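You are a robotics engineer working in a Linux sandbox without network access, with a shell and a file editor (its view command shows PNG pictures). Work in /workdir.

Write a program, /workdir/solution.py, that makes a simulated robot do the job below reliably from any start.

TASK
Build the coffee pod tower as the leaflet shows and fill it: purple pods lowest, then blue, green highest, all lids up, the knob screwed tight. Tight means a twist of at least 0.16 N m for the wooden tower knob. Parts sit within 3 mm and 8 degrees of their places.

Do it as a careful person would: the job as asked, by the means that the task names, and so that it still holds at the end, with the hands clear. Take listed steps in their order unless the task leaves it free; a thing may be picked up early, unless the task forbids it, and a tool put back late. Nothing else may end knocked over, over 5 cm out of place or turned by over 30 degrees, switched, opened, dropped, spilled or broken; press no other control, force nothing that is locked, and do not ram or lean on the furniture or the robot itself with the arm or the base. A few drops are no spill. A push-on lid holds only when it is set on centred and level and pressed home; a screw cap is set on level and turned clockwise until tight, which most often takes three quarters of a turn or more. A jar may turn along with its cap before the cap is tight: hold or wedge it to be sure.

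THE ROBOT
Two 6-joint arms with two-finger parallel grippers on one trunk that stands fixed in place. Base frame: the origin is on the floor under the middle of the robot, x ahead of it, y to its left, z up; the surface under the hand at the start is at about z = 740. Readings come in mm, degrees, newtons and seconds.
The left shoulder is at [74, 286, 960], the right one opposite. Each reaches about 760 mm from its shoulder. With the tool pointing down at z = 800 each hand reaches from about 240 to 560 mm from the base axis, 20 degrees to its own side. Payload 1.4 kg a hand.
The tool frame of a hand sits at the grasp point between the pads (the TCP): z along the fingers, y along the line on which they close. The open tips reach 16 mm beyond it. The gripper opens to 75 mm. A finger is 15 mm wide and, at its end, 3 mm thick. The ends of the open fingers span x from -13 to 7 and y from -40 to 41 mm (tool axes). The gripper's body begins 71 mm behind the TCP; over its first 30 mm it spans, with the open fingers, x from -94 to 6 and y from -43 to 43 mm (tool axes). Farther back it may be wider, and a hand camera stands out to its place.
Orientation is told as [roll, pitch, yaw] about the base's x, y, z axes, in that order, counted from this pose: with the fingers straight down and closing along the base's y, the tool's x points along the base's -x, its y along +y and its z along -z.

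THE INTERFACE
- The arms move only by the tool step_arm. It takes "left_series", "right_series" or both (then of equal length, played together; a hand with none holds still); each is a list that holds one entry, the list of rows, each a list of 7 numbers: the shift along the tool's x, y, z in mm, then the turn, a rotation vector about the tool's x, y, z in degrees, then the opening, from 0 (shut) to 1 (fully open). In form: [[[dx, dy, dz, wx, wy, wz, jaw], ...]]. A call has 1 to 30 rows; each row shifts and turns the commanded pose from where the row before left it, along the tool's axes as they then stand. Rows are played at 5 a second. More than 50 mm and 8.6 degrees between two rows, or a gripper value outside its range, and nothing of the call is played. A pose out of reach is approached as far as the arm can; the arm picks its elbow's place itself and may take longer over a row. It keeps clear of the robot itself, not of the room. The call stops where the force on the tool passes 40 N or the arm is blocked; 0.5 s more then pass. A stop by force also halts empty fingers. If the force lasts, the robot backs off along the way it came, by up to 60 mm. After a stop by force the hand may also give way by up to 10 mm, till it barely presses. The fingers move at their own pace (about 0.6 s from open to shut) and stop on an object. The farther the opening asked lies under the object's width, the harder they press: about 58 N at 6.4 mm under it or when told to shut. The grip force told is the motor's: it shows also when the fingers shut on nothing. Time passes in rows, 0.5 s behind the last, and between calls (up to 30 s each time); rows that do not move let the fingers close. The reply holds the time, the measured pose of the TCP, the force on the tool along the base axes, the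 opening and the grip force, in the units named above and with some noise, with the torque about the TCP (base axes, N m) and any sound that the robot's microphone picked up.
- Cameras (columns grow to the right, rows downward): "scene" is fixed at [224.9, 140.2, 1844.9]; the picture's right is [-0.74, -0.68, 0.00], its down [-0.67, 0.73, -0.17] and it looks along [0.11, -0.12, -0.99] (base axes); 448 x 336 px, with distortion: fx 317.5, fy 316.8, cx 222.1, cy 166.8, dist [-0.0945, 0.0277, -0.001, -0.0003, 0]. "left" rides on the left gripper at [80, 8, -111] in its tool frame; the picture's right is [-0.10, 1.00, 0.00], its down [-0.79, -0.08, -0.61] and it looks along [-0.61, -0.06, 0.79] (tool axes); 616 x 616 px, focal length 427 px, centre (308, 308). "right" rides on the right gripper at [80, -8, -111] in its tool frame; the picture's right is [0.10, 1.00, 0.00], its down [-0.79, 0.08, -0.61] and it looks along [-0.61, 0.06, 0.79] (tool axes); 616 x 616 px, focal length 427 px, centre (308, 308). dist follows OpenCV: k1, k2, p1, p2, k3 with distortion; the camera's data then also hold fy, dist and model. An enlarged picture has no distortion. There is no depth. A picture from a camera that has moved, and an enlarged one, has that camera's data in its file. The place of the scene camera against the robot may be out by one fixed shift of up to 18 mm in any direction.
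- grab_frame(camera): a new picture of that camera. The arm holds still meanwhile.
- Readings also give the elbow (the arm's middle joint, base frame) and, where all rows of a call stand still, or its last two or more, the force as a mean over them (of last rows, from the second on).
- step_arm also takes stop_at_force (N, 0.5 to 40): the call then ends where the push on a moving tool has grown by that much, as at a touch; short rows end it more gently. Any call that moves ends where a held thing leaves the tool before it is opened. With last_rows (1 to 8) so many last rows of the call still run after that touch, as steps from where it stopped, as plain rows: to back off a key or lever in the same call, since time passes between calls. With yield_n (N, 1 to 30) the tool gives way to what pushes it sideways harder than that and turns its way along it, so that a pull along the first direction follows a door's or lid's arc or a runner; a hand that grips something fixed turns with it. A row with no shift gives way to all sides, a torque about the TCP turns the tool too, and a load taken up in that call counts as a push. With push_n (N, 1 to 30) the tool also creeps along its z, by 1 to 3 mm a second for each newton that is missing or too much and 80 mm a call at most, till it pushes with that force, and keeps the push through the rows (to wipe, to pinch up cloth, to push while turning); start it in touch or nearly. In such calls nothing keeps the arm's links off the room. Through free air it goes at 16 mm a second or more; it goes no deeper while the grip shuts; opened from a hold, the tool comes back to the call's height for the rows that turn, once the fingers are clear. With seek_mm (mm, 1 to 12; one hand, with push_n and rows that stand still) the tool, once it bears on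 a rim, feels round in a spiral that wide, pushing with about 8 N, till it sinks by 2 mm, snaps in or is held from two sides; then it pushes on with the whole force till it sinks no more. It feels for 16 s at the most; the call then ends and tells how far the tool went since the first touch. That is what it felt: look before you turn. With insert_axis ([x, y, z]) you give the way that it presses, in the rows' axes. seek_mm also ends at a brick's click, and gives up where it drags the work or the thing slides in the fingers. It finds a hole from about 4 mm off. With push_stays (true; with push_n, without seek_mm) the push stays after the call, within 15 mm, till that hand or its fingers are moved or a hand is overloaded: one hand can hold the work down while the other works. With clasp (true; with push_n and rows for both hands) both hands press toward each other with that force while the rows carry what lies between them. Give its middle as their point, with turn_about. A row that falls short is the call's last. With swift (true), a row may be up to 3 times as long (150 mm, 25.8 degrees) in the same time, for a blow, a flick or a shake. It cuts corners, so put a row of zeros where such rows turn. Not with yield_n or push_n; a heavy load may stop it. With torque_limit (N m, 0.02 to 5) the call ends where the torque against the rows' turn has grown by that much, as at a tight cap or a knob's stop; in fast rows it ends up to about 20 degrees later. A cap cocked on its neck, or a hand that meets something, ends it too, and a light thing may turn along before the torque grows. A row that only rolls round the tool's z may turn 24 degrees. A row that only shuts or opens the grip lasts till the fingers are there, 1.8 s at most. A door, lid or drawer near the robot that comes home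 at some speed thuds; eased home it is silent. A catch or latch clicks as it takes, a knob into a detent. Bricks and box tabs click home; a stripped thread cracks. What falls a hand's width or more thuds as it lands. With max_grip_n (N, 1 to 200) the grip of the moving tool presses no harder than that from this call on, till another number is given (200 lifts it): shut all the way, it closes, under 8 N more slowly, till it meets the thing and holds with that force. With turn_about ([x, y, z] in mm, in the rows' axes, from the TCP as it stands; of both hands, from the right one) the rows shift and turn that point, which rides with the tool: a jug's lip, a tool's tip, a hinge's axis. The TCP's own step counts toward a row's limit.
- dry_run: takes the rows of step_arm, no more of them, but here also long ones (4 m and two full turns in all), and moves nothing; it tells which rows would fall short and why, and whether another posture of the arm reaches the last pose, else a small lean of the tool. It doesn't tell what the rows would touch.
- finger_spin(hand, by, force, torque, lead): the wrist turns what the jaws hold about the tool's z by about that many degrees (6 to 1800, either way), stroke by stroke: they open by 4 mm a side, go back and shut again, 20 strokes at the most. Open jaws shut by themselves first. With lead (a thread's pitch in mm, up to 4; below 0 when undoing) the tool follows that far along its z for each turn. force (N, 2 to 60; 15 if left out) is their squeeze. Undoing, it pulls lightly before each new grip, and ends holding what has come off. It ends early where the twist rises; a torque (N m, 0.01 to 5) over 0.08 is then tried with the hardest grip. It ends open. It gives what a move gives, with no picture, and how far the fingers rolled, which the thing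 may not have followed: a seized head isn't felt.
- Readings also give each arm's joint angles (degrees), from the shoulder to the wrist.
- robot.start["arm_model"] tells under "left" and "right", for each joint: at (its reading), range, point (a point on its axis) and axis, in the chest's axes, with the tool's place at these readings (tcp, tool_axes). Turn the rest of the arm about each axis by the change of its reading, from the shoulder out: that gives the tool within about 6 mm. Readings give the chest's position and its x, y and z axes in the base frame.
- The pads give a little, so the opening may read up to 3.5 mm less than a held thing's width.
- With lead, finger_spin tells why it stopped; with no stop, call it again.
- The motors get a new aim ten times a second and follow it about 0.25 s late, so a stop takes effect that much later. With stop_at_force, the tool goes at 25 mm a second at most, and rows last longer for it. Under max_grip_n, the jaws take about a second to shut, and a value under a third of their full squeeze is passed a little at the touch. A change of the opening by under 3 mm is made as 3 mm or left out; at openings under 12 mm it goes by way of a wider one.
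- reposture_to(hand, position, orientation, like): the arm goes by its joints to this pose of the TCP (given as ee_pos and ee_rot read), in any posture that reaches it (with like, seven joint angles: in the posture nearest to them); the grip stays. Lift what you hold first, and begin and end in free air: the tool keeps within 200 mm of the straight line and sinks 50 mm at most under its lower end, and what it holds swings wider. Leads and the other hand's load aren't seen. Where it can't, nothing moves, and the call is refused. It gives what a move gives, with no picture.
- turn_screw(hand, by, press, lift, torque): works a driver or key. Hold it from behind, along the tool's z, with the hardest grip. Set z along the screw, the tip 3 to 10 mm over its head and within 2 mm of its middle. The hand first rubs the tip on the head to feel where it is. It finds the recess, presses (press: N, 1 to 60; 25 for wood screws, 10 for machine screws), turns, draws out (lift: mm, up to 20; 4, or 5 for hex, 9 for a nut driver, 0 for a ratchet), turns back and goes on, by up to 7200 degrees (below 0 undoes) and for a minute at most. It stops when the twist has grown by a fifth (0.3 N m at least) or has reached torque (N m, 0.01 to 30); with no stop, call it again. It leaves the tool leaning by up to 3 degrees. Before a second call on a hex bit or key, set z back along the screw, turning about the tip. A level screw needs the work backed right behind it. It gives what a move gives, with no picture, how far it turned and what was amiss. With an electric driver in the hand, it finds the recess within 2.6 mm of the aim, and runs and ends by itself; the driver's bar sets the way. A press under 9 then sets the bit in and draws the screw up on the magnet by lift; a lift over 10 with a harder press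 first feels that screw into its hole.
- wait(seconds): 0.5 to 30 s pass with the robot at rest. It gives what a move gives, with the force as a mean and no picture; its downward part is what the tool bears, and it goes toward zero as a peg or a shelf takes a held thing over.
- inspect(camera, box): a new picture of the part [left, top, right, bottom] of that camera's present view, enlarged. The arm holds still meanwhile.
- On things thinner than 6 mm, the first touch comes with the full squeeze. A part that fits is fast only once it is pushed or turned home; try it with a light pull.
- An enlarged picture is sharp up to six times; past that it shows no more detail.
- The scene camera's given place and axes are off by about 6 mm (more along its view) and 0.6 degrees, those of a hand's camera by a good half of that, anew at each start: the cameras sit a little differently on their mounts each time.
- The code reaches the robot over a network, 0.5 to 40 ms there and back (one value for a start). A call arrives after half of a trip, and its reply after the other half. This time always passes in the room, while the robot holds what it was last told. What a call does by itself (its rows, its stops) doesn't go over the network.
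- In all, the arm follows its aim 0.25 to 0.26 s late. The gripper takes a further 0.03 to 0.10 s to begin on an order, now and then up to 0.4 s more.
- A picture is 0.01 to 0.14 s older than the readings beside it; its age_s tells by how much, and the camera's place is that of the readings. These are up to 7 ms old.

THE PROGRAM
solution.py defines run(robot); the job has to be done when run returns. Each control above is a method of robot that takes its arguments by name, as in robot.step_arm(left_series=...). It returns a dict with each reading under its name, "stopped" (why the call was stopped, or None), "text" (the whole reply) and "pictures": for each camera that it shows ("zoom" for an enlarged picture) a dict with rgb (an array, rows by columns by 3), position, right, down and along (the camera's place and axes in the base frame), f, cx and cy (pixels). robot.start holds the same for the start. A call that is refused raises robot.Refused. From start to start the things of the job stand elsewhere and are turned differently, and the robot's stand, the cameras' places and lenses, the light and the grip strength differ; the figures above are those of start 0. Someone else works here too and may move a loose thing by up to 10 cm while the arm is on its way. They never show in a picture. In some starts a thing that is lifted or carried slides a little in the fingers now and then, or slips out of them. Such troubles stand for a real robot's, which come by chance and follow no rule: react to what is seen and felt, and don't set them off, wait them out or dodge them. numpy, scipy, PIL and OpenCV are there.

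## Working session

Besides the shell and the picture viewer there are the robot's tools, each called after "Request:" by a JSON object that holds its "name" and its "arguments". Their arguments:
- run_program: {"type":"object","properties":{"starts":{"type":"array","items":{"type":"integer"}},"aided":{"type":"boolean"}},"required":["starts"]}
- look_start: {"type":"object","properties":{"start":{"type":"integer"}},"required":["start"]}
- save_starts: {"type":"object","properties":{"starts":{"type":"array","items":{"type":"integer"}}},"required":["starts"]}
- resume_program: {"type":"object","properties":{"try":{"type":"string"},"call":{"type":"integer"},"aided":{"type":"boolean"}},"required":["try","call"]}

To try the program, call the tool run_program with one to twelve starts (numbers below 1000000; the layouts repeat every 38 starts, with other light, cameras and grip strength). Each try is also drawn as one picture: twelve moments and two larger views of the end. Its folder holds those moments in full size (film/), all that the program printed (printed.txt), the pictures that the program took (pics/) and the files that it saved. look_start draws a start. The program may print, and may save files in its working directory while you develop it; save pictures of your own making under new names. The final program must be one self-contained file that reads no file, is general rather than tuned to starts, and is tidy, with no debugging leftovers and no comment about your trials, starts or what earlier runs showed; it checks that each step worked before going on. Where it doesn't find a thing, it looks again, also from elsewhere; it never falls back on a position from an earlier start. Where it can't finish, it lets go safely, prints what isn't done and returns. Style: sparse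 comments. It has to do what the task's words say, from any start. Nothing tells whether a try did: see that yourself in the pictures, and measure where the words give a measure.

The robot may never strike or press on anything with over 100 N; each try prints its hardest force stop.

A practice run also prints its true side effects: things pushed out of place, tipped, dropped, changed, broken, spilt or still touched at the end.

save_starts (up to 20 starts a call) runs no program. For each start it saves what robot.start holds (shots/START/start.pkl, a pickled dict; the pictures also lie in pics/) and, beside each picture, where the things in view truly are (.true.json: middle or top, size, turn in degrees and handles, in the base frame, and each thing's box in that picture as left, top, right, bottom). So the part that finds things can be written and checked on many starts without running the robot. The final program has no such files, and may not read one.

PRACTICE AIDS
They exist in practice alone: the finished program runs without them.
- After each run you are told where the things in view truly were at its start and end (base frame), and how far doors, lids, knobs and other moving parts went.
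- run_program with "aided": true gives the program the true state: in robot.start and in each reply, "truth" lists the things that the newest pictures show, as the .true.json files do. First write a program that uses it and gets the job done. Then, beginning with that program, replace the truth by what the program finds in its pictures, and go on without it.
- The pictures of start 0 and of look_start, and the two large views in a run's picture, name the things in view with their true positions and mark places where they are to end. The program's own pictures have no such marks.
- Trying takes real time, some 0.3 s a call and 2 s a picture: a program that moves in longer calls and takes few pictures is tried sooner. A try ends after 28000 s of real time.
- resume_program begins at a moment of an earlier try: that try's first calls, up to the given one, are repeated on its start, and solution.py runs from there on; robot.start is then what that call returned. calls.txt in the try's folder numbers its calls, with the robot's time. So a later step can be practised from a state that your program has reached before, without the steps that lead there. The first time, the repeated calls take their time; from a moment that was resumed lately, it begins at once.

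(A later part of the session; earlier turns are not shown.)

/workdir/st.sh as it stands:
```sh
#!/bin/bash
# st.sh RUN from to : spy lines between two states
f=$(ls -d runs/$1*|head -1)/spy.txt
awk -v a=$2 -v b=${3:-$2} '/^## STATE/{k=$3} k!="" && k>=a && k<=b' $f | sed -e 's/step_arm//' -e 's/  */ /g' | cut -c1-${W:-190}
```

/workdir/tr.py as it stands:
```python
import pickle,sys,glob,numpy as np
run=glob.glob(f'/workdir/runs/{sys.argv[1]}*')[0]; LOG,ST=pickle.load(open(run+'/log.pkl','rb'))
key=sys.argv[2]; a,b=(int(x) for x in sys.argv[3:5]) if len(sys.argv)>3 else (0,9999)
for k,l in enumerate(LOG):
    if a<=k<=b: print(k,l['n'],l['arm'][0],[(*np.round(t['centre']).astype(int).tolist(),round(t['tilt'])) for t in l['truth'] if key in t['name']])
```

```bash
cd /workdir; W=200 ./st.sh 034_start21 48 54 | head -190
```

```text
## STATE 48 tower 19 call 1555 t 1652.3 cpu 155
## > add (washer)
## > take (plan(6.8 left <washer [275.6 411.1 743. ] lean 0.1 yaw -0.1> [ 26.6 241. 758.2 63.4 -20. ] (2.5, (1.5, 0, 13), 44, 15, 24.8)))
1556 l rows 15 [ 72. 342.9 186.3 -20.4 1.3 -100.5] jaw 0.48 t 1659.0 F [2.4, 0.6, 0.2] T 0.02 open 36.1 0.0 p [282.6 405.8 827.3] 
1557 l rows 1 [0. 0. 0. 0. 0. 0.] jaw 0.48 t 1659.8 F [0.4, -0.1, 0.0] T -0.01 open 36.1 0.1 p [282.6 405.6 827.3] 
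1558 grab_frame l rows 0 jaw 0.00 {'camera': 'left'}
## view 144 [ 25.8 246.3 826.9 46.5 -10. ]
1559 l rows 2 [0. 0. 0. 0. 0. 0.] jaw 0.59 {'max_grip_n': 200} t 1661.0 F [0.4, 0.0, -0.7] T -0.01 open 44.1 0.1 p [283.3 406. 827.1] 
1560 l rows 4 [ 3.8 6.3 15.6 -4.5 -10. -17.2] jaw 0.59 t 1662.4 F [0.0, 0.5, 0.8] T -0.01 open 44.1 0.0 p [276.2 408.7 810.8] 
1561 l rows 1 [0. 0. 0. 0. 0. 0.] jaw 0.59 t 1663.1 F [-0.8, 0.6, 0.1] T -0.01 open 44.1 0.1 p [276.1 408.7 810.8] 
1562 grab_frame l rows 0 jaw 0.00 {'camera': 'left'}
## view 145 [ 26.9 241. 809.9 63.1 -20. ]
## follow <washer [275.4 409.9 745.8] lean 0.6 yaw -0.1> moved [ 0.4 -2.3 1.2] seen 1.00 share 0.93
1563 l rows 1 [ 1.8 -0.5 -2. 0. 0. -0. ] jaw 0.59 t 1664.0 F [0.3, 1.7, 0.4] T -0.06 open 44.1 0.1 p [276.3 405.5 810.7] 
## > sink ([275.4 406.8 761. ], R)
1564 l rows 3 [ 6.8 0.4 18.7 0.1 -0. -0.1] jaw 0.59 t 1665.1 F [-0.5, -0.7, 1.6] T 0.0 open 44.1 0.1 p [275.8 405.9 791.9] 
1565 l rows 2 [ 4.2 0.2 11.6 0.1 -0. -0. ] jaw 0.59 t 1666.0 F [0.2, -0.9, 1.9] T 0.0 open 44.1 0.0 p [276.3 406.6 780.4] 
1566 l rows 1 [ 2.8 0.4 7.2 -0. 0. 0.1] jaw 0.59 t 1666.8 F [0.4, -0.4, 1.5] T -0.01 open 44.1 0.0 p [276.3 406.8 772.6] 
1567 l rows 1 [ 1.7 0.4 4.3 -0. 0. 0.1] jaw 0.59 t 1667.5 F [-1.3, -0.2, 3.4] T 0.02 open 44.3 0.6 p [276.3 406.9 769.7] 
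1568 l rows 1 [ 1.3 0.4 3.2 -0. 0. 0.1] jaw 0.59 t 1668.2 F [-0.2, -2.6, 10.3] T 0.09 open 44.3 0.1 p [276.1 407. 769.4] 
1569 l rows 1 [ 1.3 0. 3.1 -0. -0. 0. ] jaw 0.59 t 1668.9 F [-0.8, -2.1, 12.8] T 0.09 open 44.3 0.5 p [276.2 407.1 769.2] 
1570 l rows 1 [ 1.2 0.1 3. -0. 0. 0. ] jaw 0.59 t 1669.7 F [-1.6, -4.1, 20.8] T 0.16 open 44.3 0.4 p [275.9 407.1 768.9] 
1571 l rows 1 [-3.1 0.1 -7.8 -0. 0. 0. ] jaw 0.59 t 1670.4 F [0.1, -0.2, 8.1] T 0.02 open 44.1 0.1 p [276.1 407. 769.6] 
## < sink 7.90
1572 l rows 2 [0. 0. 0. 0. 0. 0.] jaw 0.59 t 1671.3 F [0.7, -0.5, 8.1] T 0.03 open 44.1 0.0 p [276.2 407. 769.6] 
1573 l rows 2 [-17.2 0.3 -42.8 -0.1 0. 0. ] jaw 0.59 t 1672.2 F [-0.8, 0.0, -1.4] T 0.0 open 44.1 0.1 p [272.3 405.1 810.3] 
## ! take Trouble('the fingers met something over the washer')
## ! add Trouble('the fingers met something over the washer')
## STATE 49 tower 19 call 1573 t 1672.2 cpu 155
## > add (washer)
## > take (plan(8.8 left <washer [275.4 409.9 745.8] lean 0.6 yaw -0.1> [ 26.4 240.3 761. 63.6 -20. ] (2.5, (1.5, 0, 13), 44, 15, 24.8)))
1574 l rows 4 [ -4.5 -7.8 -17.2 4.5 9.9 17.4] jaw 0.59 t 1673.8 F [-0.5, -0.8, 0.0] T -0.03 open 44.1 0.0 p [282.3 405.3 829. ] 
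1575 l rows 1 [0. 0. 0. 0. 0. 0.] jaw 0.59 t 1674.5 F [-1.0, -0.5, -0.4] T 0.04 open 44.1 0.1 p [282.3 405.3 829. ] 
1576 grab_frame l rows 0 jaw 0.00 {'camera': 'left'}
## view 146 [ 25.5 245.6 829.7 46.5 -10. ]
1577 l rows 2 [0. 0. 0. 0. 0. 0.] jaw 0.59 {'max_grip_n': 200} t 1675.5 F [-1.7, -0.9, -0.6] T 0.0 open 44.1 0.0 p [282.3 405.3 829.1] 
1578 l rows 4 [ 4.3 6.4 17.2 -4.5 -10. -17.5] jaw 0.59 t 1676.9 F [0.0, 0.9, 0.4] T -0.03 open 44.1 0.0 p [275.7 406.9 811.8] 
1579 l rows 1 [0. 0. 0. 0. 0. 0.] jaw 0.59 t 1677.6 F [0.1, 0.0, 0.5] T -0.02 open 44.1 0.0 p [275.7 406.9 811.7] 
1580 grab_frame l rows 0 jaw 0.00 {'camera': 'left'}
## view 147 [ 26.7 240.2 810.9 63.3 -20. ]
## follow <washer [275.2 410.2 745.7] lean 0.8 yaw -0.1> moved [ 0.4 -0.7 0.1] seen 1.00 share 0.92
1581 l rows 1 [ 0.7 -0.5 -0.3 0. 0. -0. ] jaw 0.59 t 1678.5 F [0.4, -0.1, -0.5] T 0.0 open 44.1 0.0 p [275.8 406.5 811.7] 
## > sink ([275.2 407.2 760.9], R)
1582 l rows 3 [ 7.1 0.2 18.7 0.1 0. -0. ] jaw 0.59 t 1679.6 F [0.2, -0.2, -0.1] T -0.02 open 44.1 0.1 p [275.7 405.9 791.9] 
1583 l rows 2 [ 4. 0.2 11.7 0.1 0. -0. ] jaw 0.59 t 1680.5 F [1.0, -0.7, 1.1] T -0.02 open 44.1 0.0 p [275.8 406.7 780. ] 
1584 l rows 1 [2.6 0.3 7.2 0. 0.1 0. ] jaw 0.59 t 1681.3 F [0.9, 0.2, 1.3] T 0.01 open 44.1 0.1 p [275.5 407.3 773. ] 
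1585 l rows 1 [1.8 0.1 4.5 0.1 0.1 0. ] jaw 0.59 t 1682.0 F [0.7, -1.0, 5.6] T 0.06 open 44.1 0.3 p [275.6 407.7 769.6] 
1586 l rows 1 [1.5 0.2 3.1 0. 0.1 0. ] jaw 0.59 t 1682.7 F [-1.7, -1.0, 9.3] T 0.04 open 44.3 0.4 p [275.8 407.3 769.3] 
1587 l rows 1 [ 1.2 0. 3.1 0. 0. -0. ] jaw 0.59 t 1683.5 F [-1.8, -1.8, 15.2] T 0.04 open 44.3 1.3 p [275.8 407.4 768.9] 
1588 l rows 1 [ 1.2 0. 2.9 0. 0. -0. ] jaw 0.59 t 1684.2 F [-0.6, -2.2, 18.3] T 0.1 open 44.3 0.5 p [275.7 407.7 768.6] 
1589 l rows 1 [-2.8 0. -7.2 -0. 0. 0. ] jaw 0.59 t 1684.9 F [0.5, -1.2, 9.1] T 0.02 open 44.1 0.0 p [275.8 407.7 769.6] 
## < sink 7.66
1590 l rows 2 [0. 0. 0. 0. 0. 0.] jaw 0.59 t 1685.8 F [0.8, -0.5, 10.2] T 0.01 open 44.1 0.4 p [275.8 407.8 769.5] 
1591 l rows 2 [-17.2 0.2 -43.7 -0.1 0. 0. ] jaw 0.59 t 1686.8 F [0.0, 0.2, -0.9] T 0.02 open 44.1 0.1 p [274.2 407.3 809.1] 
## ! take Trouble('the fingers met something over the washer')
## ! add Trouble('the fingers met something over the washer')
## STATE 50 tower 19 call 1591 t 1686.8 cpu 156
## > add (washer)
## > take (plan(9.7 left <washer [275.2 410.2 745.7] lean 0.8 yaw -0.1> [ 27.3 241.9 761.3 -107.3 -10. ] (2.5, (1.5, 0, 13), 44, 15, 24.8)))
1592 l rows 25 [ -0.3 -0.3 -19.1 31.5 9.5 118.7] jaw 0.59 t 1692.5 F [-0.8, -0.3, 0.2] T 0.02 open 44.1 0.0 p [269.6 404.4 829.4] 
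1593 l rows 1 [0. 0. 0. 0. 0. 0.] jaw 0.59 t 1693.3 F [-0.3, 0.2, -1.2] T 0.03 open 44.1 0.1 p [269.6 404.4 829.4] 
1594 grab_frame l rows 0 jaw 0.00 {'camera': 'left'}
## view 148 [ 26.6 234.6 829.6 -59.5 -10. ]
1595 l rows 2 [0. 0. 0. 0. 0. 0.] jaw 0.59 {'max_grip_n': 200} t 1694.3 F [0.7, -0.1, -0.4] T 0.01 open 44.1 0.1 p [269.7 404.4 829.4] 
1596 l rows 11 [ 5.6 7.7 17.7 8.3 0. 46.6] jaw 0.59 t 1697.1 F [-0.3, -1.4, 1.6] T 0.0 open 44.1 0.1 p [277.2 410.9 811.1] 
1597 l rows 1 [ 1.1 -1.1 -0.2 0.1 -0.2 0.2] jaw 0.59 t 1697.8 F [0.3, 0.0, 0.7] T 0.0 open 44.1 0.0 p [275.9 412.9 811.2] 
1598 l rows 1 [0. 0. 0. 0. 0. 0.] jaw 0.59 t 1698.5 F [0.1, 0.3, 0.2] T 0.02 open 44.1 0.0 p [275.8 412.7 811.2] 
1599 grab_frame l rows 0 jaw 0.00 {'camera': 'left'}
## view 149 [ 27.6 242.5 811.5 -107.6 -10. ]
## follow <washer [274.8 413.5 746.7] lean 0.5 yaw -0.1> moved [-0.2 1.8 0.7] seen 1.00 share 0.90
1600 l rows 1 [ 1.7 0. -1. 0. 0. -0. ] jaw 0.59 t 1699.4 F [0.6, 0.1, -0.5] T -0.02 open 44.1 0.1 p [274. 413.7 811.3] 
## > sink ([274.7 414.3 762.2], R)
1601 l rows 3 [ 3.1 0.4 19.4 -0.2 -0.1 0.1] jaw 0.59 t 1700.5 F [0.1, -0.7, 1.7] T 0.04 open 44.1 0.0 p [275.2 415.9 793.9] 
1602 l rows 2 [ 1.1 -0.4 12.6 -0. 0. 0. ] jaw 0.59 t 1701.4 F [2.0, 2.2, -1.1] T -0.04 open 44.1 0.1 p [274.8 414.6 781.2] 
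1603 l rows 1 [ 0.9 -0.1 7.5 0. -0. -0.1] jaw 0.59 t 1702.2 F [0.2, 0.0, -0.1] T -0.03 open 44.1 0.0 p [274.4 414.6 773.5] 
1604 l rows 1 [ 0.5 0.2 4.5 0. 0. -0.1] jaw 0.59 t 1702.9 F [1.0, 0.6, 0.7] T -0.03 open 44.1 0.0 p [274.6 414. 769.7] 
1605 l rows 1 [ 0.6 0.1 3. 0. 0. -0.1] jaw 0.59 t 1703.6 F [-0.7, 0.3, 2.3] T -0.02 open 44.3 0.0 p [274.4 414.1 768.4] 
1606 l rows 1 [ 0.4 0.2 2.5 0. -0. -0.1] jaw 0.59 t 1704.3 F [-2.4, -0.2, 4.4] T -0.03 open 44.3 0.8 p [273.5 413.7 766.8] 
1607 l rows 1 [ 0.6 0.7 2.5 -0.1 -0. 0.1] jaw 0.59 t 1705.1 F [-1.2, 0.1, 3.4] T 0.0 open 44.1 0.0 p [273. 413.9 761.7] 
## < sink -0.54
1608 l rows 2 [0. 0. 0. 0. 0. 0.] jaw 0.00 {'max_grip_n': 15} t 1710.8 F [-0.5, 1.4, 3.0] T -0.13 open 29.4 14.9 p [270.7 413.3 761.7] 
1609 l rows 2 [0. 0. 0. 0. 0. 0.] jaw 0.00 {'max_grip_n': 15} t 1711.7 F [-0.7, 0.4, 4.0] T -0.11 open 29.4 14.3 p [270.7 413.3 761.7] 
1610 l rows 2 [0. 0. 0. 0. 0. 0.] jaw 0.59 t 1712.9 F [-1.3, -1.2, 5.7] T 0.0 open 44.3 0.1 p [266. 412.2 762.3] 
1611 l rows 3 [ -7.7 0.1 -52. 0.1 -0. -0. ] jaw 0.59 t 1714.0 F [-0.4, -0.3, -1.1] T 0.0 open 44.5 0.0 p [272.5 414.4 811.1] 
## ! take Trouble('the washer is not held properly')
## ! add Trouble('the washer is not held properly')
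## STATE 51 tower 19 call 1611 t 1714.0 cpu 156
## > add (washer)
## > take (plan(9.9 left <washer [274.8 413.5 746.7] lean 0.5 yaw -0.1> [ 27.5 240.3 761.9 32.5 -20. ] (2.5, (1.5, 0, 13), 44, 15, 24.8)))
1612 l rows 25 [ -7.9 -3.4 -16.8 -21.4 0.5 -121.4] jaw 0.59 t 1719.7 F [0.5, -0.4, -0.7] T -0.03 open 44.5 0.0 p [278.9 405. 828.8] 
1613 l rows 1 [0. 0. 0. 0. 0. 0.] jaw 0.59 t 1720.4 F [1.2, 0.3, -1.6] T 0.01 open 44.5 0.1 p [278.9 405. 828.8] 
1614 grab_frame l rows 0 jaw 0.00 {'camera': 'left'}
## view 150 [ 26.1 243.1 830.6 16.7 -10. ]
1615 l rows 2 [0. 0. 0. 0. 0. 0.] jaw 0.59 {'max_grip_n': 200} t 1721.5 F [-0.4, -1.1, -0.7] T -0.02 open 44.5 0.0 p [278.9 405.1 828.8] 
1616 l rows 4 [ 7.9 5.4 16.9 -4.4 -10.1 -16.8] jaw 0.59 t 1722.8 F [1.0, 0.4, -1.5] T -0.06 open 44.5 0.0 p [272.6 407. 810.9] 
1617 l rows 1 [-0.4 0.9 0.1 0.2 -0.1 0. ] jaw 0.59 t 1723.5 F [-1.6, 0.4, -0.8] T 0.01 open 44.5 0.0 p [271.5 407.2 810.4] 
1618 l rows 1 [0. 0. 0. 0. 0. 0.] jaw 0.59 t 1724.3 F [1.1, 0.2, 0.8] T -0.04 open 44.5 0.1 p [271.5 407.2 810.3] 
1619 grab_frame l rows 0 jaw 0.00 {'camera': 'left'}
## view 151 [ 27.1 237.6 811.2 32.9 -20. ]
## follow <washer [273.1 409.9 745.9] lean 0.7 yaw -0.1> moved [ 0.1 -1.2 -0.1] seen 1.00 share 0.80
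1620 l rows 1 [ 0.9 -0.7 -0.3 0. 0. -0. ] jaw 0.59 t 1725.1 F [1.5, -0.5, 0.2] T -0.04 open 44.5 0.2 p [271.5 407.2 810.3] 
## > sink ([271.6 407.3 761.1], R)
1621 l rows 3 [ 7.2 -0.3 18.2 0.2 -0.1 0. ] jaw 0.59 t 1726.2 F [-0.3, 0.6, 1.1] T 0.0 open 44.5 0.1 p [272.6 407.9 792.6] 
1622 l rows 2 [ 5.1 0.1 11.5 0. 0.2 0.1] jaw 0.59 t 1727.2 F [-0.1, -0.1, 1.6] T 0.03 open 44.5 0.0 p [271.7 407.7 780.2] 
1623 l rows 1 [ 3. -0.2 7. 0. 0.1 0.1] jaw 0.59 t 1727.9 F [-0.6, 0.1, 1.1] T 0.02 open 44.5 0.0 p [271.9 407.1 772.5] 
1624 l rows 1 [ 1.7 0.1 4.3 -0. 0.1 0. ] jaw 0.59 t 1728.6 F [-2.0, -1.2, 0.4] T 0.03 open 44.5 0.0 p [271.2 406.4 767.1] 
1625 l rows 1 [ 0.4 0. 2.5 -0.1 -0.1 0.1] jaw 0.59 t 1729.3 F [-0.9, -1.7, 4.0] T 0.0 open 44.5 0.4 p [270.8 407.2 765.4] 
1626 l rows 1 [ 0.7 -0.4 2.4 0. -0.1 -0.1] jaw 0.59 t 1730.1 F [-2.0, -1.5, 7.2] T 0.05 open 44.5 0.2 p [270.9 407. 765.2] 
1627 l rows 1 [ 0.9 -0.1 2.3 -0. -0. -0. ] jaw 0.59 t 1730.8 F [-3.2, -2.7, 11.6] T 0.09 open 44.5 0.1 p [270.8 407.3 764.7] 
1628 l rows 1 [ 0.9 -0.1 2.3 0. -0. -0. ] jaw 0.59 t 1731.7 F [1.2, 0.6, 0.6] T 0.0 open 44.5 0.1 p [270.6 407.2 762.2] ['stopped in row 1 (left hand): the force on the tool passed its limit at 40 N (
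## ! sink Trouble('stopped in row 1 (left hand): the force on the tool passed its limit at 40 N (the readings are from after the stop); the commanded pose is now the measured one')
1629 l rows 2 [0. 0. 0. 0. 0. 0.] jaw 0.59 t 1732.6 F [-0.4, -0.4, 1.3] T 0.03 open 44.5 0.1 p [270.6 407.1 762.1] 
1630 l rows 2 [-18.3 0.6 -45.5 0.2 -0.3 -0.5] jaw 0.59 t 1733.7 F [1.8, 0.2, -1.6] T 0.01 open 44.5 0.0 p [270.4 407.5 809.7] 
## ! take Trouble('stopped in row 1 (left hand): the force on the tool passed its limit at 40 N (the readings are from after the stop); the commanded pose is now the measured one')
## ! add Trouble('stopped in row 1 (left hand): the force on the tool passed its limit at 40 N (the readings are from after the stop); the commanded pose is now the measured one')
## STATE 52 tower 19 call 1630 t 1733.7 cpu 157
## > add (washer)
## > take (plan(9.1 left <washer [273.1 409.9 745.9] lean 0.7 yaw -0.1> [ 26.5 239.8 761.1 93.5 -20. ] (2.5, (1.5, 0, 13), 44, 15, 24.8)))
1631 reposture_to l rows 0 jaw 0.00 {'hand': 'left', 'position': [270.1, 415.1, 811.5], 'orientation': [1.7, -21.8, 59.7], 'like': [-24.9, -0.5, 0.0, 147.0, 16.3, 103.7, 33.1]} t 1734.5 F [-0.3, -0.8,
1632 l rows 5 [ -8.9 -7.9 -16.8 -6.9 9.7 -26.1] jaw 0.59 t 1736.0 F [-0.4, -1.5, 0.6] T -0.04 open 44.5 0.0 p [279.2 408.1 829.6] 
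1633 l rows 1 [0. 0. 0. 0. 0. 0.] jaw 0.59 t 1736.8 F [-1.2, -0.8, 0.0] T -0.02 open 44.5 0.1 p [279.3 408.2 829.6] 
1634 grab_frame l rows 0 jaw 0.00 {'camera': 'left'}
## view 152 [ 26.1 245. 829.8 61.2 -10. ]
1635 l rows 2 [0. 0. 0. 0. 0. 0.] jaw 0.59 {'max_grip_n': 200} t 1737.8 F [-1.7, -1.5, -0.4] T -0.02 open 44.5 0.2 p [279.3 408.2 829.7] 
1636 l rows 9 [ 4.9 4.2 17. -8.3 -9.9 -31.4] jaw 0.59 t 1740.1 F [-1.2, -0.3, -1.1] T 0.03 open 44.5 0.1 p [275.8 407.4 810.9] 
1637 l rows 1 [0. 0. 0. 0. 0. 0.] jaw 0.59 t 1740.9 F [-0.7, -0.1, 0.1] T 0.03 open 44.5 0.1 p [275.8 407.4 810.9] 
1638 grab_frame l rows 0 jaw 0.00 {'camera': 'left'}
## view 153 [ 26.5 240.7 811.3 93.5 -20. ]
## follow <washer [274.7 408.4 746.1] lean 0.8 yaw -0.1> moved [ 0.8 -1.8 -0. ] seen 1.00 share 0.00
## ! take Trouble('the washer is not where it was')
## ! add Trouble('the washer is not where it was')
## STATE 53 tower 19 call 1638 t 1740.9 cpu 157
## > hunt (<washer [273.9 410.2 746.1] lean 0.7 yaw -0.1>)
1639 l rows 29 [-11.3 15.5 -94. 23.7 19.7 135. ] jaw 0.59 t 1747.5 F [1.5, 1.1, -0.1] T -0.01 open 44.5 0.1 p [254.8 409. 905.7] 
1640 l rows 1 [0. 0. 0. 0. 0. 0.] jaw 0.59 t 1748.2 F [0.4, 1.5, -0.8] T 0.03 open 44.5 0.1 p [254.7 409. 905.6] 
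1641 grab_frame l rows 0 jaw 0.00 {'camera': 'left'}
## view 154 [ 29.3 222.6 907.6 -47.1 -0. ]
## STATE 54 tower 19 call 1641 t 1748.2 cpu 158
## > add (washer)
## > take (plan(10.4 left <washer [275.7 410.6 742. ] lean 0.1 yaw 0.0> [ 26.4 242.5 757.2 93.6 -20. ] (2.5, (1.5, 0, 13), 44, 15, 24.8)))
1642 l rows 23 [ -11.7 -15.4 83.2 -9.2 -9.8 -104.5] jaw 0.59 t 1753.7 F [-0.7, 0.3, 1.0] T -0.06 open 44.5 0.0 p [283.6 409.2 827.6] 
1643 l rows 1 [0. 0. 0. 0. 0. 0.] jaw 0.59 t 1754.4 F [-0.9, 0.4, 1.1] T -0.01 open 44.5 0.1 p [283.6 409.3 827.7] 
1644 grab_frame l rows 0 jaw 0.00 {'camera': 'left'}
## view 155 [ 26. 247.7 825.9 61.2 -10. ]
1645 l rows 2 [0. 0. 0. 0. 0. 0.] jaw 0.59 {'max_grip_n': 200} t 1755.4 F [0.6, -0.3, 1.0] T 0.01 open 44.5 0.0 p [283.6 409.3 827.7] 
1646 l rows 9 [ 4.3 6.3 14.7 -8.3 -9.9 -31.5] jaw 0.59 t 1757.8 F [-0.8, -0.3, 1.6] T 0.01 open 44.5 0.0 p [277.7 409.4 811.5] 
1647 l rows 1 [ 0.3 1.3 -0.1 -0.3 -0.1 0.1] jaw 0.59 t 1758.5 F [0.1, 0.3, 0.5] T -0.01 open 44.5 0.1 p [276.8 408.5 811.2] 
1648 l rows 1 [0. 0. 0. 0. 0. 0.] jaw 0.59 t 1759.2 F [0.7, -1.0, 0.4] T -0.01 open 44.5 0.1 p [276.8 408.5 811.2] 
1649 grab_frame l rows 0 jaw 0.00 {'camera': 'left'}
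## view 156 [ 26.5 241.2 809.8 93.5 -20. ]
## follow <washer [274.5 409. 745.4] lean 0.6 yaw -0.0> moved [ 0. -1.4 0.9] seen 1.00 share 0.00
## ! take Trouble('the washer is not where it was')
## ! add Trouble('the washer is not where it was')
```

```bash
cd /workdir && OMP_NUM_THREADS=1 python vw.py 034_start21 144 145 147 149 151 153 && python tr.py 034_start21 collar 140 160
```

```text
140 1492 l []
141 1496 l []
142 1552 l []
143 1555 l []
144 1558 l []
145 1562 l []
146 1576 l []
147 1580 l []
148 1594 l []
149 1599 l []
150 1614 l []
151 1619 l []
152 1634 l []
153 1638 l []
154 1641 l []
155 1644 l []
156 1649 l []
157 1652 l []
158 1655 l []
159 1659 l []
160 1662 l []
```

View /workdir/view/m.png

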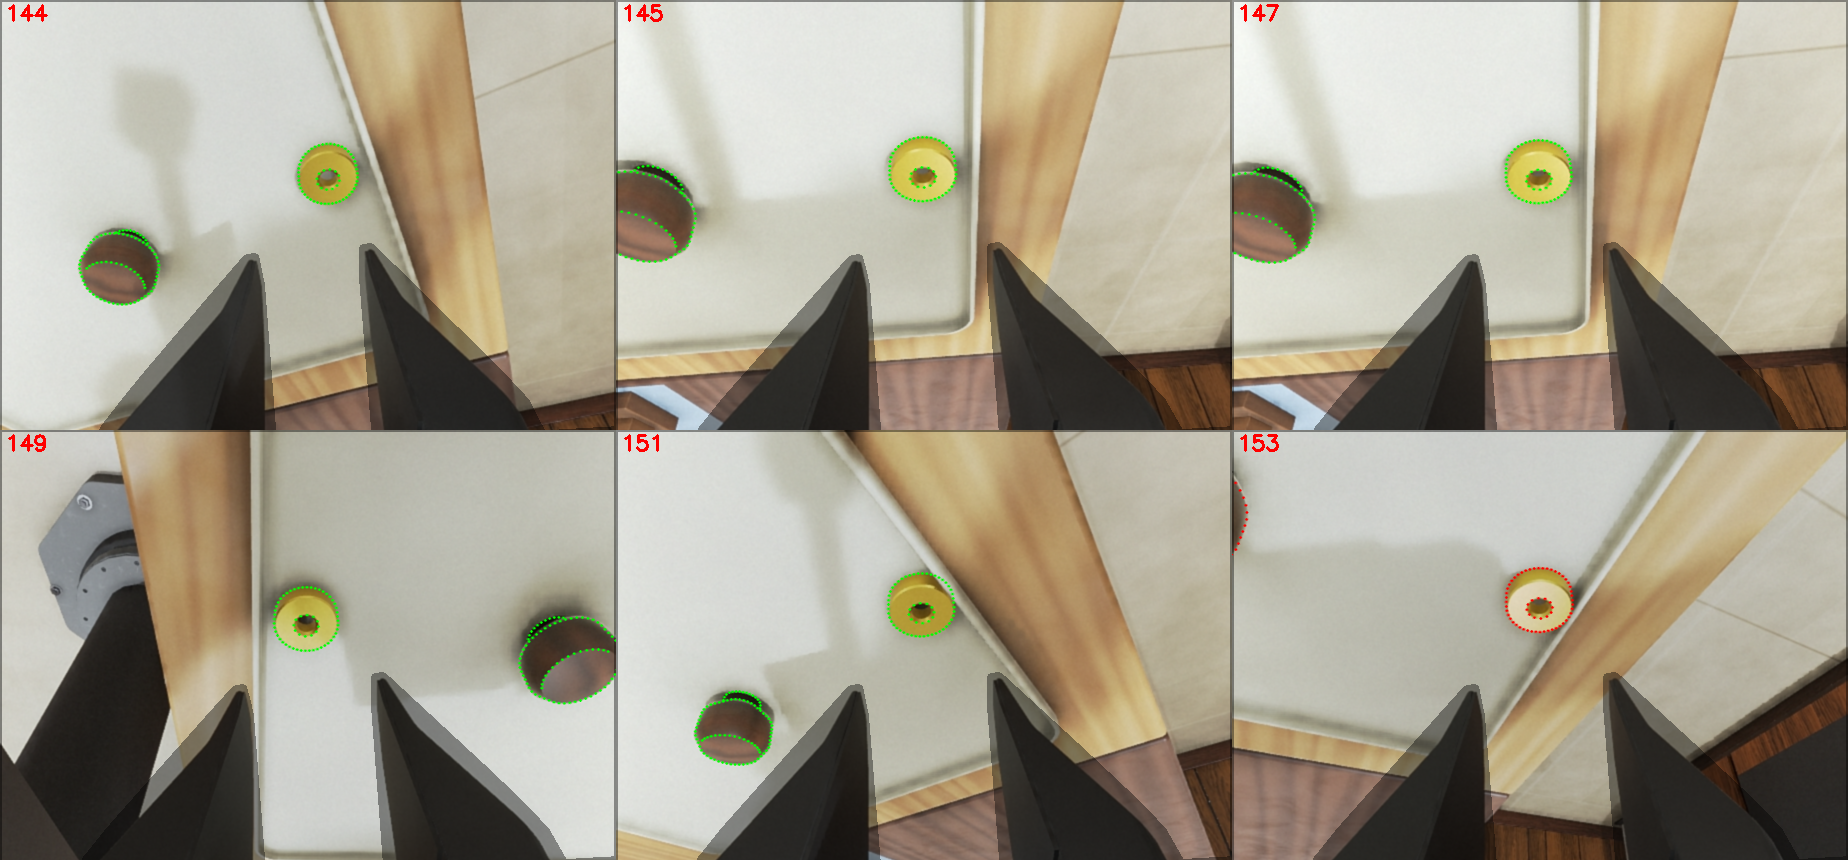

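```bash
cd /workdir && W=180 ./st.sh 034_start23 44 45 | grep -vE "^[0-9]+ (grab|l rows 1 \[0. 0.)" | head -40; echo; W=180 ./st.sh 034_start20 40 41 | grep -vE "^[0-9]+ (grab|[lr] rows 1 \[0. 0.)" | head -60
```

```text
## STATE 44 tower 19 call 1301 t 1440.2 cpu 139
## > add (washer)
## > take (plan(8.9 left <washer [265.2 496.3 743. ] lean 0.3 yaw 0.3> [ 43.3 281.8 758.2 46.7 -20. ] (2.5, (1.5, 0, 13), 44, 15, 24.8)))
1302 l rows 15 [ -4.6 422.1 163.1 -21.2 -5.3 -94.2] jaw 0.48 t 1446.6 F [-0.9, 0.0, 0.3] T 0.01 open 36.4 0.1 p [268.9 496.4 827.1] 
## view 138 [ 42.5 289.8 824.7 31.2 -10. ]
1305 l rows 2 [0. 0. 0. 0. 0. 0.] jaw 0.59 {'max_grip_n': 200} t 1448.6 F [-0.3, -0.5, 0.3] T 0.03 open 44.2 0.1 p [268.4 496.7 826.4] 
1306 l rows 4 [ 8.1 7.3 11.8 -3.4 -10.1 -15.6] jaw 0.59 t 1450.0 F [0.6, 1.1, 0.4] T -0.01 open 44.2 0.0 p [260.7 490.7 808.9] 
1307 l rows 1 [-0.3 -2.9 0.4 0.2 -0. 0.1] jaw 0.59 t 1450.7 F [0.9, 0.6, 0.0] T 0.04 open 44.2 0.0 p [264. 491.1 809.8] 
1308 l rows 1 [-0.2 -1.1 0.3 -0.1 0.1 0.2] jaw 0.59 t 1451.4 F [-1.2, -1.0, -0.5] T -0.03 open 44.2 0.0 p [264.3 491. 810.6] 
## view 139 [ 43. 281.5 809.1 47. -20. ]
## follow <washer [266.5 493.3 744.7] lean 0.6 yaw 0.3> moved [ 0.5 -1.8 0.9] seen 1.00 share 0.92
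1311 l rows 1 [ 1.5 -0.5 -1.4 0. 0. -0. ] jaw 0.59 t 1453.0 F [1.5, 0.9, -1.1] T 0.01 open 44.2 0.0 p [265.2 489.3 811. ] 
## > sink ([266.5 490.2 759.9], R)
1312 l rows 3 [ 6.8 1.4 19.2 0. 0. 0.1] jaw 0.59 t 1454.2 F [-1.9, 0.0, 0.9] T -0.03 open 44.2 0.1 p [266.5 489.1 792.5] 
1313 l rows 2 [ 4.1 1.4 12.7 -0. 0.1 0.1] jaw 0.59 t 1455.1 F [-0.6, 0.6, 2.9] T -0.07 open 44.2 0.1 p [267.2 490.4 779.9] 
1314 l rows 2 [ 2.9 1.3 7.7 -0.1 0.2 -0.2] jaw 0.59 t 1456.1 F [-1.3, -1.0, 1.1] T 0.0 open 44.2 0.0 p [264.2 489.9 771.7] 
1315 l rows 1 [ 1.7 -0.7 4.6 0.1 -0. -0.1] jaw 0.59 t 1456.8 F [-0.8, -0.4, 7.5] T 0.02 open 44.5 0.6 p [264.6 489.8 770.3] 
1316 l rows 1 [ 1.5 0.3 4. 0. -0. -0. ] jaw 0.59 t 1457.5 F [-2.5, -3.3, 10.3] T 0.08 open 44.5 0.3 p [264.3 490. 770. ] 
1317 l rows 1 [ 1.5 0.2 3.9 0. -0. -0. ] jaw 0.59 t 1458.3 F [-2.4, -3.8, 18.2] T 0.05 open 44.5 0.5 p [265.2 489.1 769.3] 
1318 l rows 1 [-3. -0.9 -7.9 -0. 0. 0. ] jaw 0.59 t 1459.0 F [-0.5, -1.9, 6.4] T 0.01 open 44.2 0.0 p [264.6 489.7 770.4] 
## < sink 9.39
1319 l rows 2 [0. 0. 0. 0. 0. 0.] jaw 0.59 t 1460.0 F [-1.2, -2.7, 7.6] T 0.05 open 44.2 0.8 p [264.9 489.6 770.3] 
1320 l rows 2 [-16.3 -5. -43.8 -0. 0. 0. ] jaw 0.59 t 1460.9 F [0.0, -0.7, -1.0] T 0.01 open 44.2 0.1 p [265.1 491.1 809.3] 
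## ! take Trouble('the fingers met something over the washer')
## ! add Trouble('the fingers met something over the washer')
## STATE 45 tower 19 call 1320 t 1460.9 cpu 140
## > add (washer)
## > take (plan(10.0 left <washer [266.5 493.3 744.7] lean 0.6 yaw 0.3> [ 42.5 282.1 759.9 77.5 -20. ] (2.5, (1.5, 0, 13), 44, 15, 24.8)))
1321 l rows 3 [ -8. -3.2 -13. -0.5 9.5 1.5] jaw 0.59 t 1462.2 F [-0.3, -1.1, 1.2] T 0.06 open 44.2 0.1 p [268.7 493.8 828.5] 
## view 140 [ 42.3 290. 826.4 45.8 -10. ]
1324 l rows 2 [0. 0. 0. 0. 0. 0.] jaw 0.59 {'max_grip_n': 200} t 1464.0 F [-1.4, -0.6, -0.8] T 0.0 open 44.2 0.1 p [268.7 493.9 828.5] 
1325 l rows 6 [ 5.5 8.9 15.3 -7.8 -10.2 -30.9] jaw 0.59 t 1465.7 F [0.2, 0.1, 0.6] T -0.03 open 44.2 0.0 p [264.3 491.1 813.1] 
1326 l rows 1 [ 1. -1.7 0. -0.3 0. 0.2] jaw 0.59 t 1466.5 F [-2.9, -1.5, 0.4] T -0.02 open 44.2 0.1 p [265. 489.8 812. ] 
1327 l rows 1 [ 0.1 -1.8 0.2 -0.1 0. 0.1] jaw 0.59 t 1467.2 F [-1.5, 0.3, 0.1] T -0.02 open 44.2 0.0 p [266.6 490.7 812.1] 
## view 141 [ 42.7 282.6 809.9 77.3 -20. ]
## follow <washer [266.9 494.2 744.6] lean 0.9 yaw 0.3> moved [ 0.7 -0.2 -0.1] seen 1.00 share 0.80
1330 l rows 1 [ 0.6 -0.4 -0.1 -0. 0. -0. ] jaw 0.59 t 1468.8 F [-1.2, -0.2, 0.7] T -0.05 open 44.2 0.0 p [268.2 490.7 812.6] 
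## > sink ([268.5 491.5 759.9], R)
1331 l rows 3 [ 6.1 1.5 19.5 -0.1 0. 0. ] jaw 0.59 t 1470.0 F [0.4, 0.5, 0.6] T 0.01 open 44.2 0.0 p [268.9 492. 793.9] 
1332 l rows 2 [ 4.4 1.6 13. 0.2 0. 0. ] jaw 0.59 t 1470.9 F [-0.7, 0.8, 1.0] T 0.01 open 44.2 0.0 p [268.1 491.9 779.9] 

## STATE 40 tower 17 call 1173 t 1295.7 cpu 141
## > add (green pod)
## > take (plan(11.0 right <green pod [ 525.4 -214.6 742.6] lean 0.5 yaw 0.0> [ 10.5 471.5 784.3 -0.5 -40. ] (43, (-2, 0, 0), 64, 12, 49.6)))
1174 l rows 18 [ 32.3 378.7 -60.5 -5.6 19. -35.1] jaw 0.85 t 1300.3 F [1.2, 0.8, 1.3] T 0.06 open 64.2 0.1 p [ 146.6 483.1 1007. ] 
1175 r rows 19 [-237.4 445.1 184.8 -3.7 -8.8 -75.4] jaw 0.85 t 1304.7 F [-1.4, -0.4, -1.1] T 0.02 open 63.9 0.0 p [ 519.7 -208.3 847.1] 
## view 131 [ 11.6 469.7 846.8 -1.1 -10. ]
1178 r rows 2 [0. 0. 0. 0. 0. 0.] jaw 0.85 {'max_grip_n': 200} t 1306.5 F [-1.6, -0.6, 0.0] T 0.03 open 63.9 0.1 p [ 519.7 -208.3 847.2] 
1179 r rows 5 [ 1.3 -7.9 18.8 0.3 -30.2 -0.3] jaw 0.85 t 1308.0 F [-0.1, 1.3, -0.4] T -0.03 open 63.9 0.2 p [ 522.1 -212.7 828.3] 
## view 132 [ 10.7 471. 833.3 -0.7 -40. ]
## follow <green pod [ 523.2 -213.9 740.9] lean 0.2 yaw 0.0> moved [-1.2 -1. -0.6] seen 1.00 share 0.86
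1182 r rows 1 [ 1.5 -0.9 -0.4 -0. -0. 0. ] jaw 0.85 t 1309.6 F [1.5, 0.8, -0.5] T -0.04 open 63.9 0.0 p [ 520.7 -213.2 828.4] 
## > sink ([ 521.8 -214.1 782.6], R)
1183 r rows 3 [10.8 -0.9 14.7 0. -0.5 0.1] jaw 0.85 t 1310.8 F [2.6, 2.1, -0.2] T -0.09 open 63.9 0.3 p [ 523.2 -214.5 816.2] 
1184 r rows 1 [ 2.6 0. 3.1 -0. 0. -0. ] jaw 0.85 t 1311.5 F [0.5, 0.8, 1.1] T 0.01 open 63.9 0.0 p [ 523.1 -215.3 812.7] 
1185 r rows 2 [ 7.8 0.5 9.1 -0.1 0.3 -0.1] jaw 0.85 t 1312.5 F [-1.1, 0.1, 0.4] T -0.01 open 63.9 0.0 p [ 521.7 -214.7 799.6] 
1186 r rows 1 [ 4.1 0.2 5.4 -0.1 0. 0. ] jaw 0.85 t 1313.2 F [-1.0, 0.2, 1.2] T 0.02 open 63.9 0.1 p [ 522.8 -214.3 793.2] 
1187 r rows 1 [ 2.9 0.1 3.1 -0.1 0.1 0. ] jaw 0.85 t 1314.0 F [-0.2, 0.1, 1.3] T 0.01 open 63.9 0.0 p [ 521.5 -214.5 788.9] 
1188 r rows 1 [ 1.4 0.2 2.1 -0.1 0.1 0. ] jaw 0.85 t 1314.7 F [-3.6, -0.4, 0.5] T -0.09 open 63.9 0.0 p [ 521.7 -215.6 786.2] 
1189 r rows 1 [ 1.4 0.7 2.1 -0. 0. -0. ] jaw 0.85 t 1315.5 F [-0.7, 0.3, 1.4] T 0.01 open 63.9 0.0 p [ 521.7 -213.7 783.4] 
## < sink 0.71
1190 r rows 2 [0. 0. 0. 0. 0. 0.] jaw 0.00 {'max_grip_n': 12} t 1317.4 F [-0.2, -0.4, 0.1] T 0.0 open 49.7 16.2 p [ 521.5 -213.5 782.5] 
1191 r rows 2 [0. 0. 0. 0. 0. 0.] jaw 0.00 {'max_grip_n': 12} t 1318.3 F [-0.4, -1.0, 0.9] T -0.02 open 49.7 16.2 p [ 521.5 -213.5 782.5] 
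1192 r rows 4 [-30.7 1.1 -40. -0. 0.1 0. ] jaw 0.00 t 1319.7 F [0.2, -0.1, -1.0] T -0.01 open 49.7 15.8 p [ 519.9 -212.6 827. ] 
## > put (right, (<green pod [374.6 217.5 884. ] lean 0.0 yaw 0.0>), True)
## > exact (right, [373.3 216.3 956.6 50. -40.2], <green pod [374.6 217.5 884. ] lean 0.0 yaw 0.0>, True)
1193 r rows 22 [-149.5 377.8 -35.7 -24.2 0.3 -31.5] jaw 0.00 t 1324.8 F [-1.0, -1.7, -0.9] T -0.03 open 49.6 15.9 p [372.5 216.4 957.9] 
## view 133 [ 58.8 603.8 956.7 -8.8 -40.2]
## > gauge (view)
## follow <green pod [373.6 217.1 915.8] lean 2.4 yaw 39.6> moved [-0.5 -0.5 -0.6] seen 0.83 share 0.90
## < gauge <green pod [26.5 -0.1 32.9] lean 142.0 yaw -167.6>
## < align [ 1.4 -0.9 -1.2]
## < exact ([376.4 217. 925. ], R)
## > lower (right, <green pod [374.6 217.5 884. ] lean 0.0 yaw 0.0>, [376.4 217. 925. ], R)
## > enter (right, [376.4 217. 934. ], R, 9)
## ! enter Trouble('a pose is out of reach')
## ! lower Trouble('a pose is out of reach')
1196 r rows 1 [ 0.4 -0. 0.4 0. 0. -0. ] jaw 0.00 t 1326.5 F [0.4, 0.0, -0.9] T 0.0 open 49.6 15.5 p [372.7 216.3 958. ] 
## ! put Trouble('a pose is out of reach')
## ! add Trouble('a pose is out of reach')
## STATE 41 tower 17 call 1196 t 1326.5 cpu 142
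## > lay (right)
1197 r rows 17 [ 254.3 -233.1 -47.6 18.5 0.3 23.6] jaw 0.00 t 1330.7 F [-0.5, 0.3, 1.1] T -0.04 open 49.6 16.0 p [ 369.1 -139.5 835.4] 
1198 r rows 1 [-0.8 -0.4 -0.4 -0.2 -0.1 0. ] jaw 0.00 t 1331.4 F [-0.3, -0.3, 0.4] T 0.0 open 49.6 15.8 p [ 369.4 -140.5 835.4] 
1199 r rows 1 [-0.8 0.2 -0.4 -0.2 -0.1 0. ] jaw 0.00 t 1332.2 F [0.2, 0.5, 0.0] T -0.02 open 49.6 15.8 p [ 369.8 -140.4 835.3] 
1200 r rows 1 [-0.6 0.2 -0.6 -0.1 -0. -0.1] jaw 0.00 t 1332.9 F [0.4, 0.3, -1.3] T 0.0 open 49.6 15.1 p [ 369.5 -140.4 835.3] 
## > sink ([ 369.9 -140. 785.8], R)
1201 r rows 3 [11.7 -0.1 16.2 -0.1 -0.1 -0.1] jaw 0.00 t 1334.1 F [-2.2, -1.3, 2.0] T -0.07 open 49.6 15.1 p [ 370.5 -140. 819.3] 
1202 r rows 2 [ 8.3 -0.1 10.7 0. 0.1 0.1] jaw 0.00 t 1335.0 F [0.3, 0.1, 0.4] T -0.02 open 49.6 15.1 p [ 370.4 -139.9 806.6] 
1203 r rows 2 [ 5.2 -0.1 6.6 0. 0.1 0.1] jaw 0.00 t 1336.0 F [1.5, 0.6, -0.1] T 0.03 open 49.6 15.5 p [ 369.2 -139.9 797.4] 
1204 r rows 1 [ 2.5 -0.2 4. 0.1 -0.1 0.1] jaw 0.00 t 1336.7 F [-0.5, 0.5, 0.4] T -0.02 open 49.6 15.2 p [ 370.4 -140. 792.5] 
1205 r rows 1 [ 1.8 0. 2. 0.1 -0.1 -0. ] jaw 0.00 t 1337.5 F [-0.9, 0.2, 0.3] T -0.04 open 49.6 15.6 p [ 371. -140.4 789.8] 
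1206 r rows 1 [ 1.8 0.4 1.8 0.1 -0.1 -0. ] jaw 0.00 t 1338.2 F [-0.7, 0.5, 1.1] T -0.01 open 49.6 15.8 p [ 370.2 -140.6 787.2] 
1207 r rows 1 [ 1.5 0.3 2. 0.1 0.1 -0. ] jaw 0.00 t 1339.0 F [0.4, -0.4, 1.9] T 0.06 open 49.6 15.4 p [ 371. -139.5 787.1] 
1208 r rows 1 [ 2. -0.1 1.6 0.2 0.3 -0. ] jaw 0.00 t 1339.7 F [-2.3, -1.1, 3.2] T -0.04 open 49.6 16.0 p [ 373.1 -139.3 786.1] 
1209 r rows 1 [-1.8 0. -2.5 0. 0. -0. ] jaw 0.00 t 1340.5 F [0.2, -0.6, -0.3] T 0.02 open 49.6 15.5 p [ 373.1 -138.9 786.5] 
## < sink 0.32
1210 r rows 2 [0. 0. 0. 0. 0. 0.] jaw 0.82 t 1341.4 F [-0.4, -0.3, 0.0] T 0.0 open 61.6 0.2 p [ 373. -138.8 786.4] 
1211 r rows 3 [-31.8 0.2 -43.6 0. 0.1 -0. ] jaw 0.82 t 1342.6 F [0.0, 0.8, -1.9] T 0.02 open 61.6 0.1 p [ 367.6 -141.2 836.6] 
```

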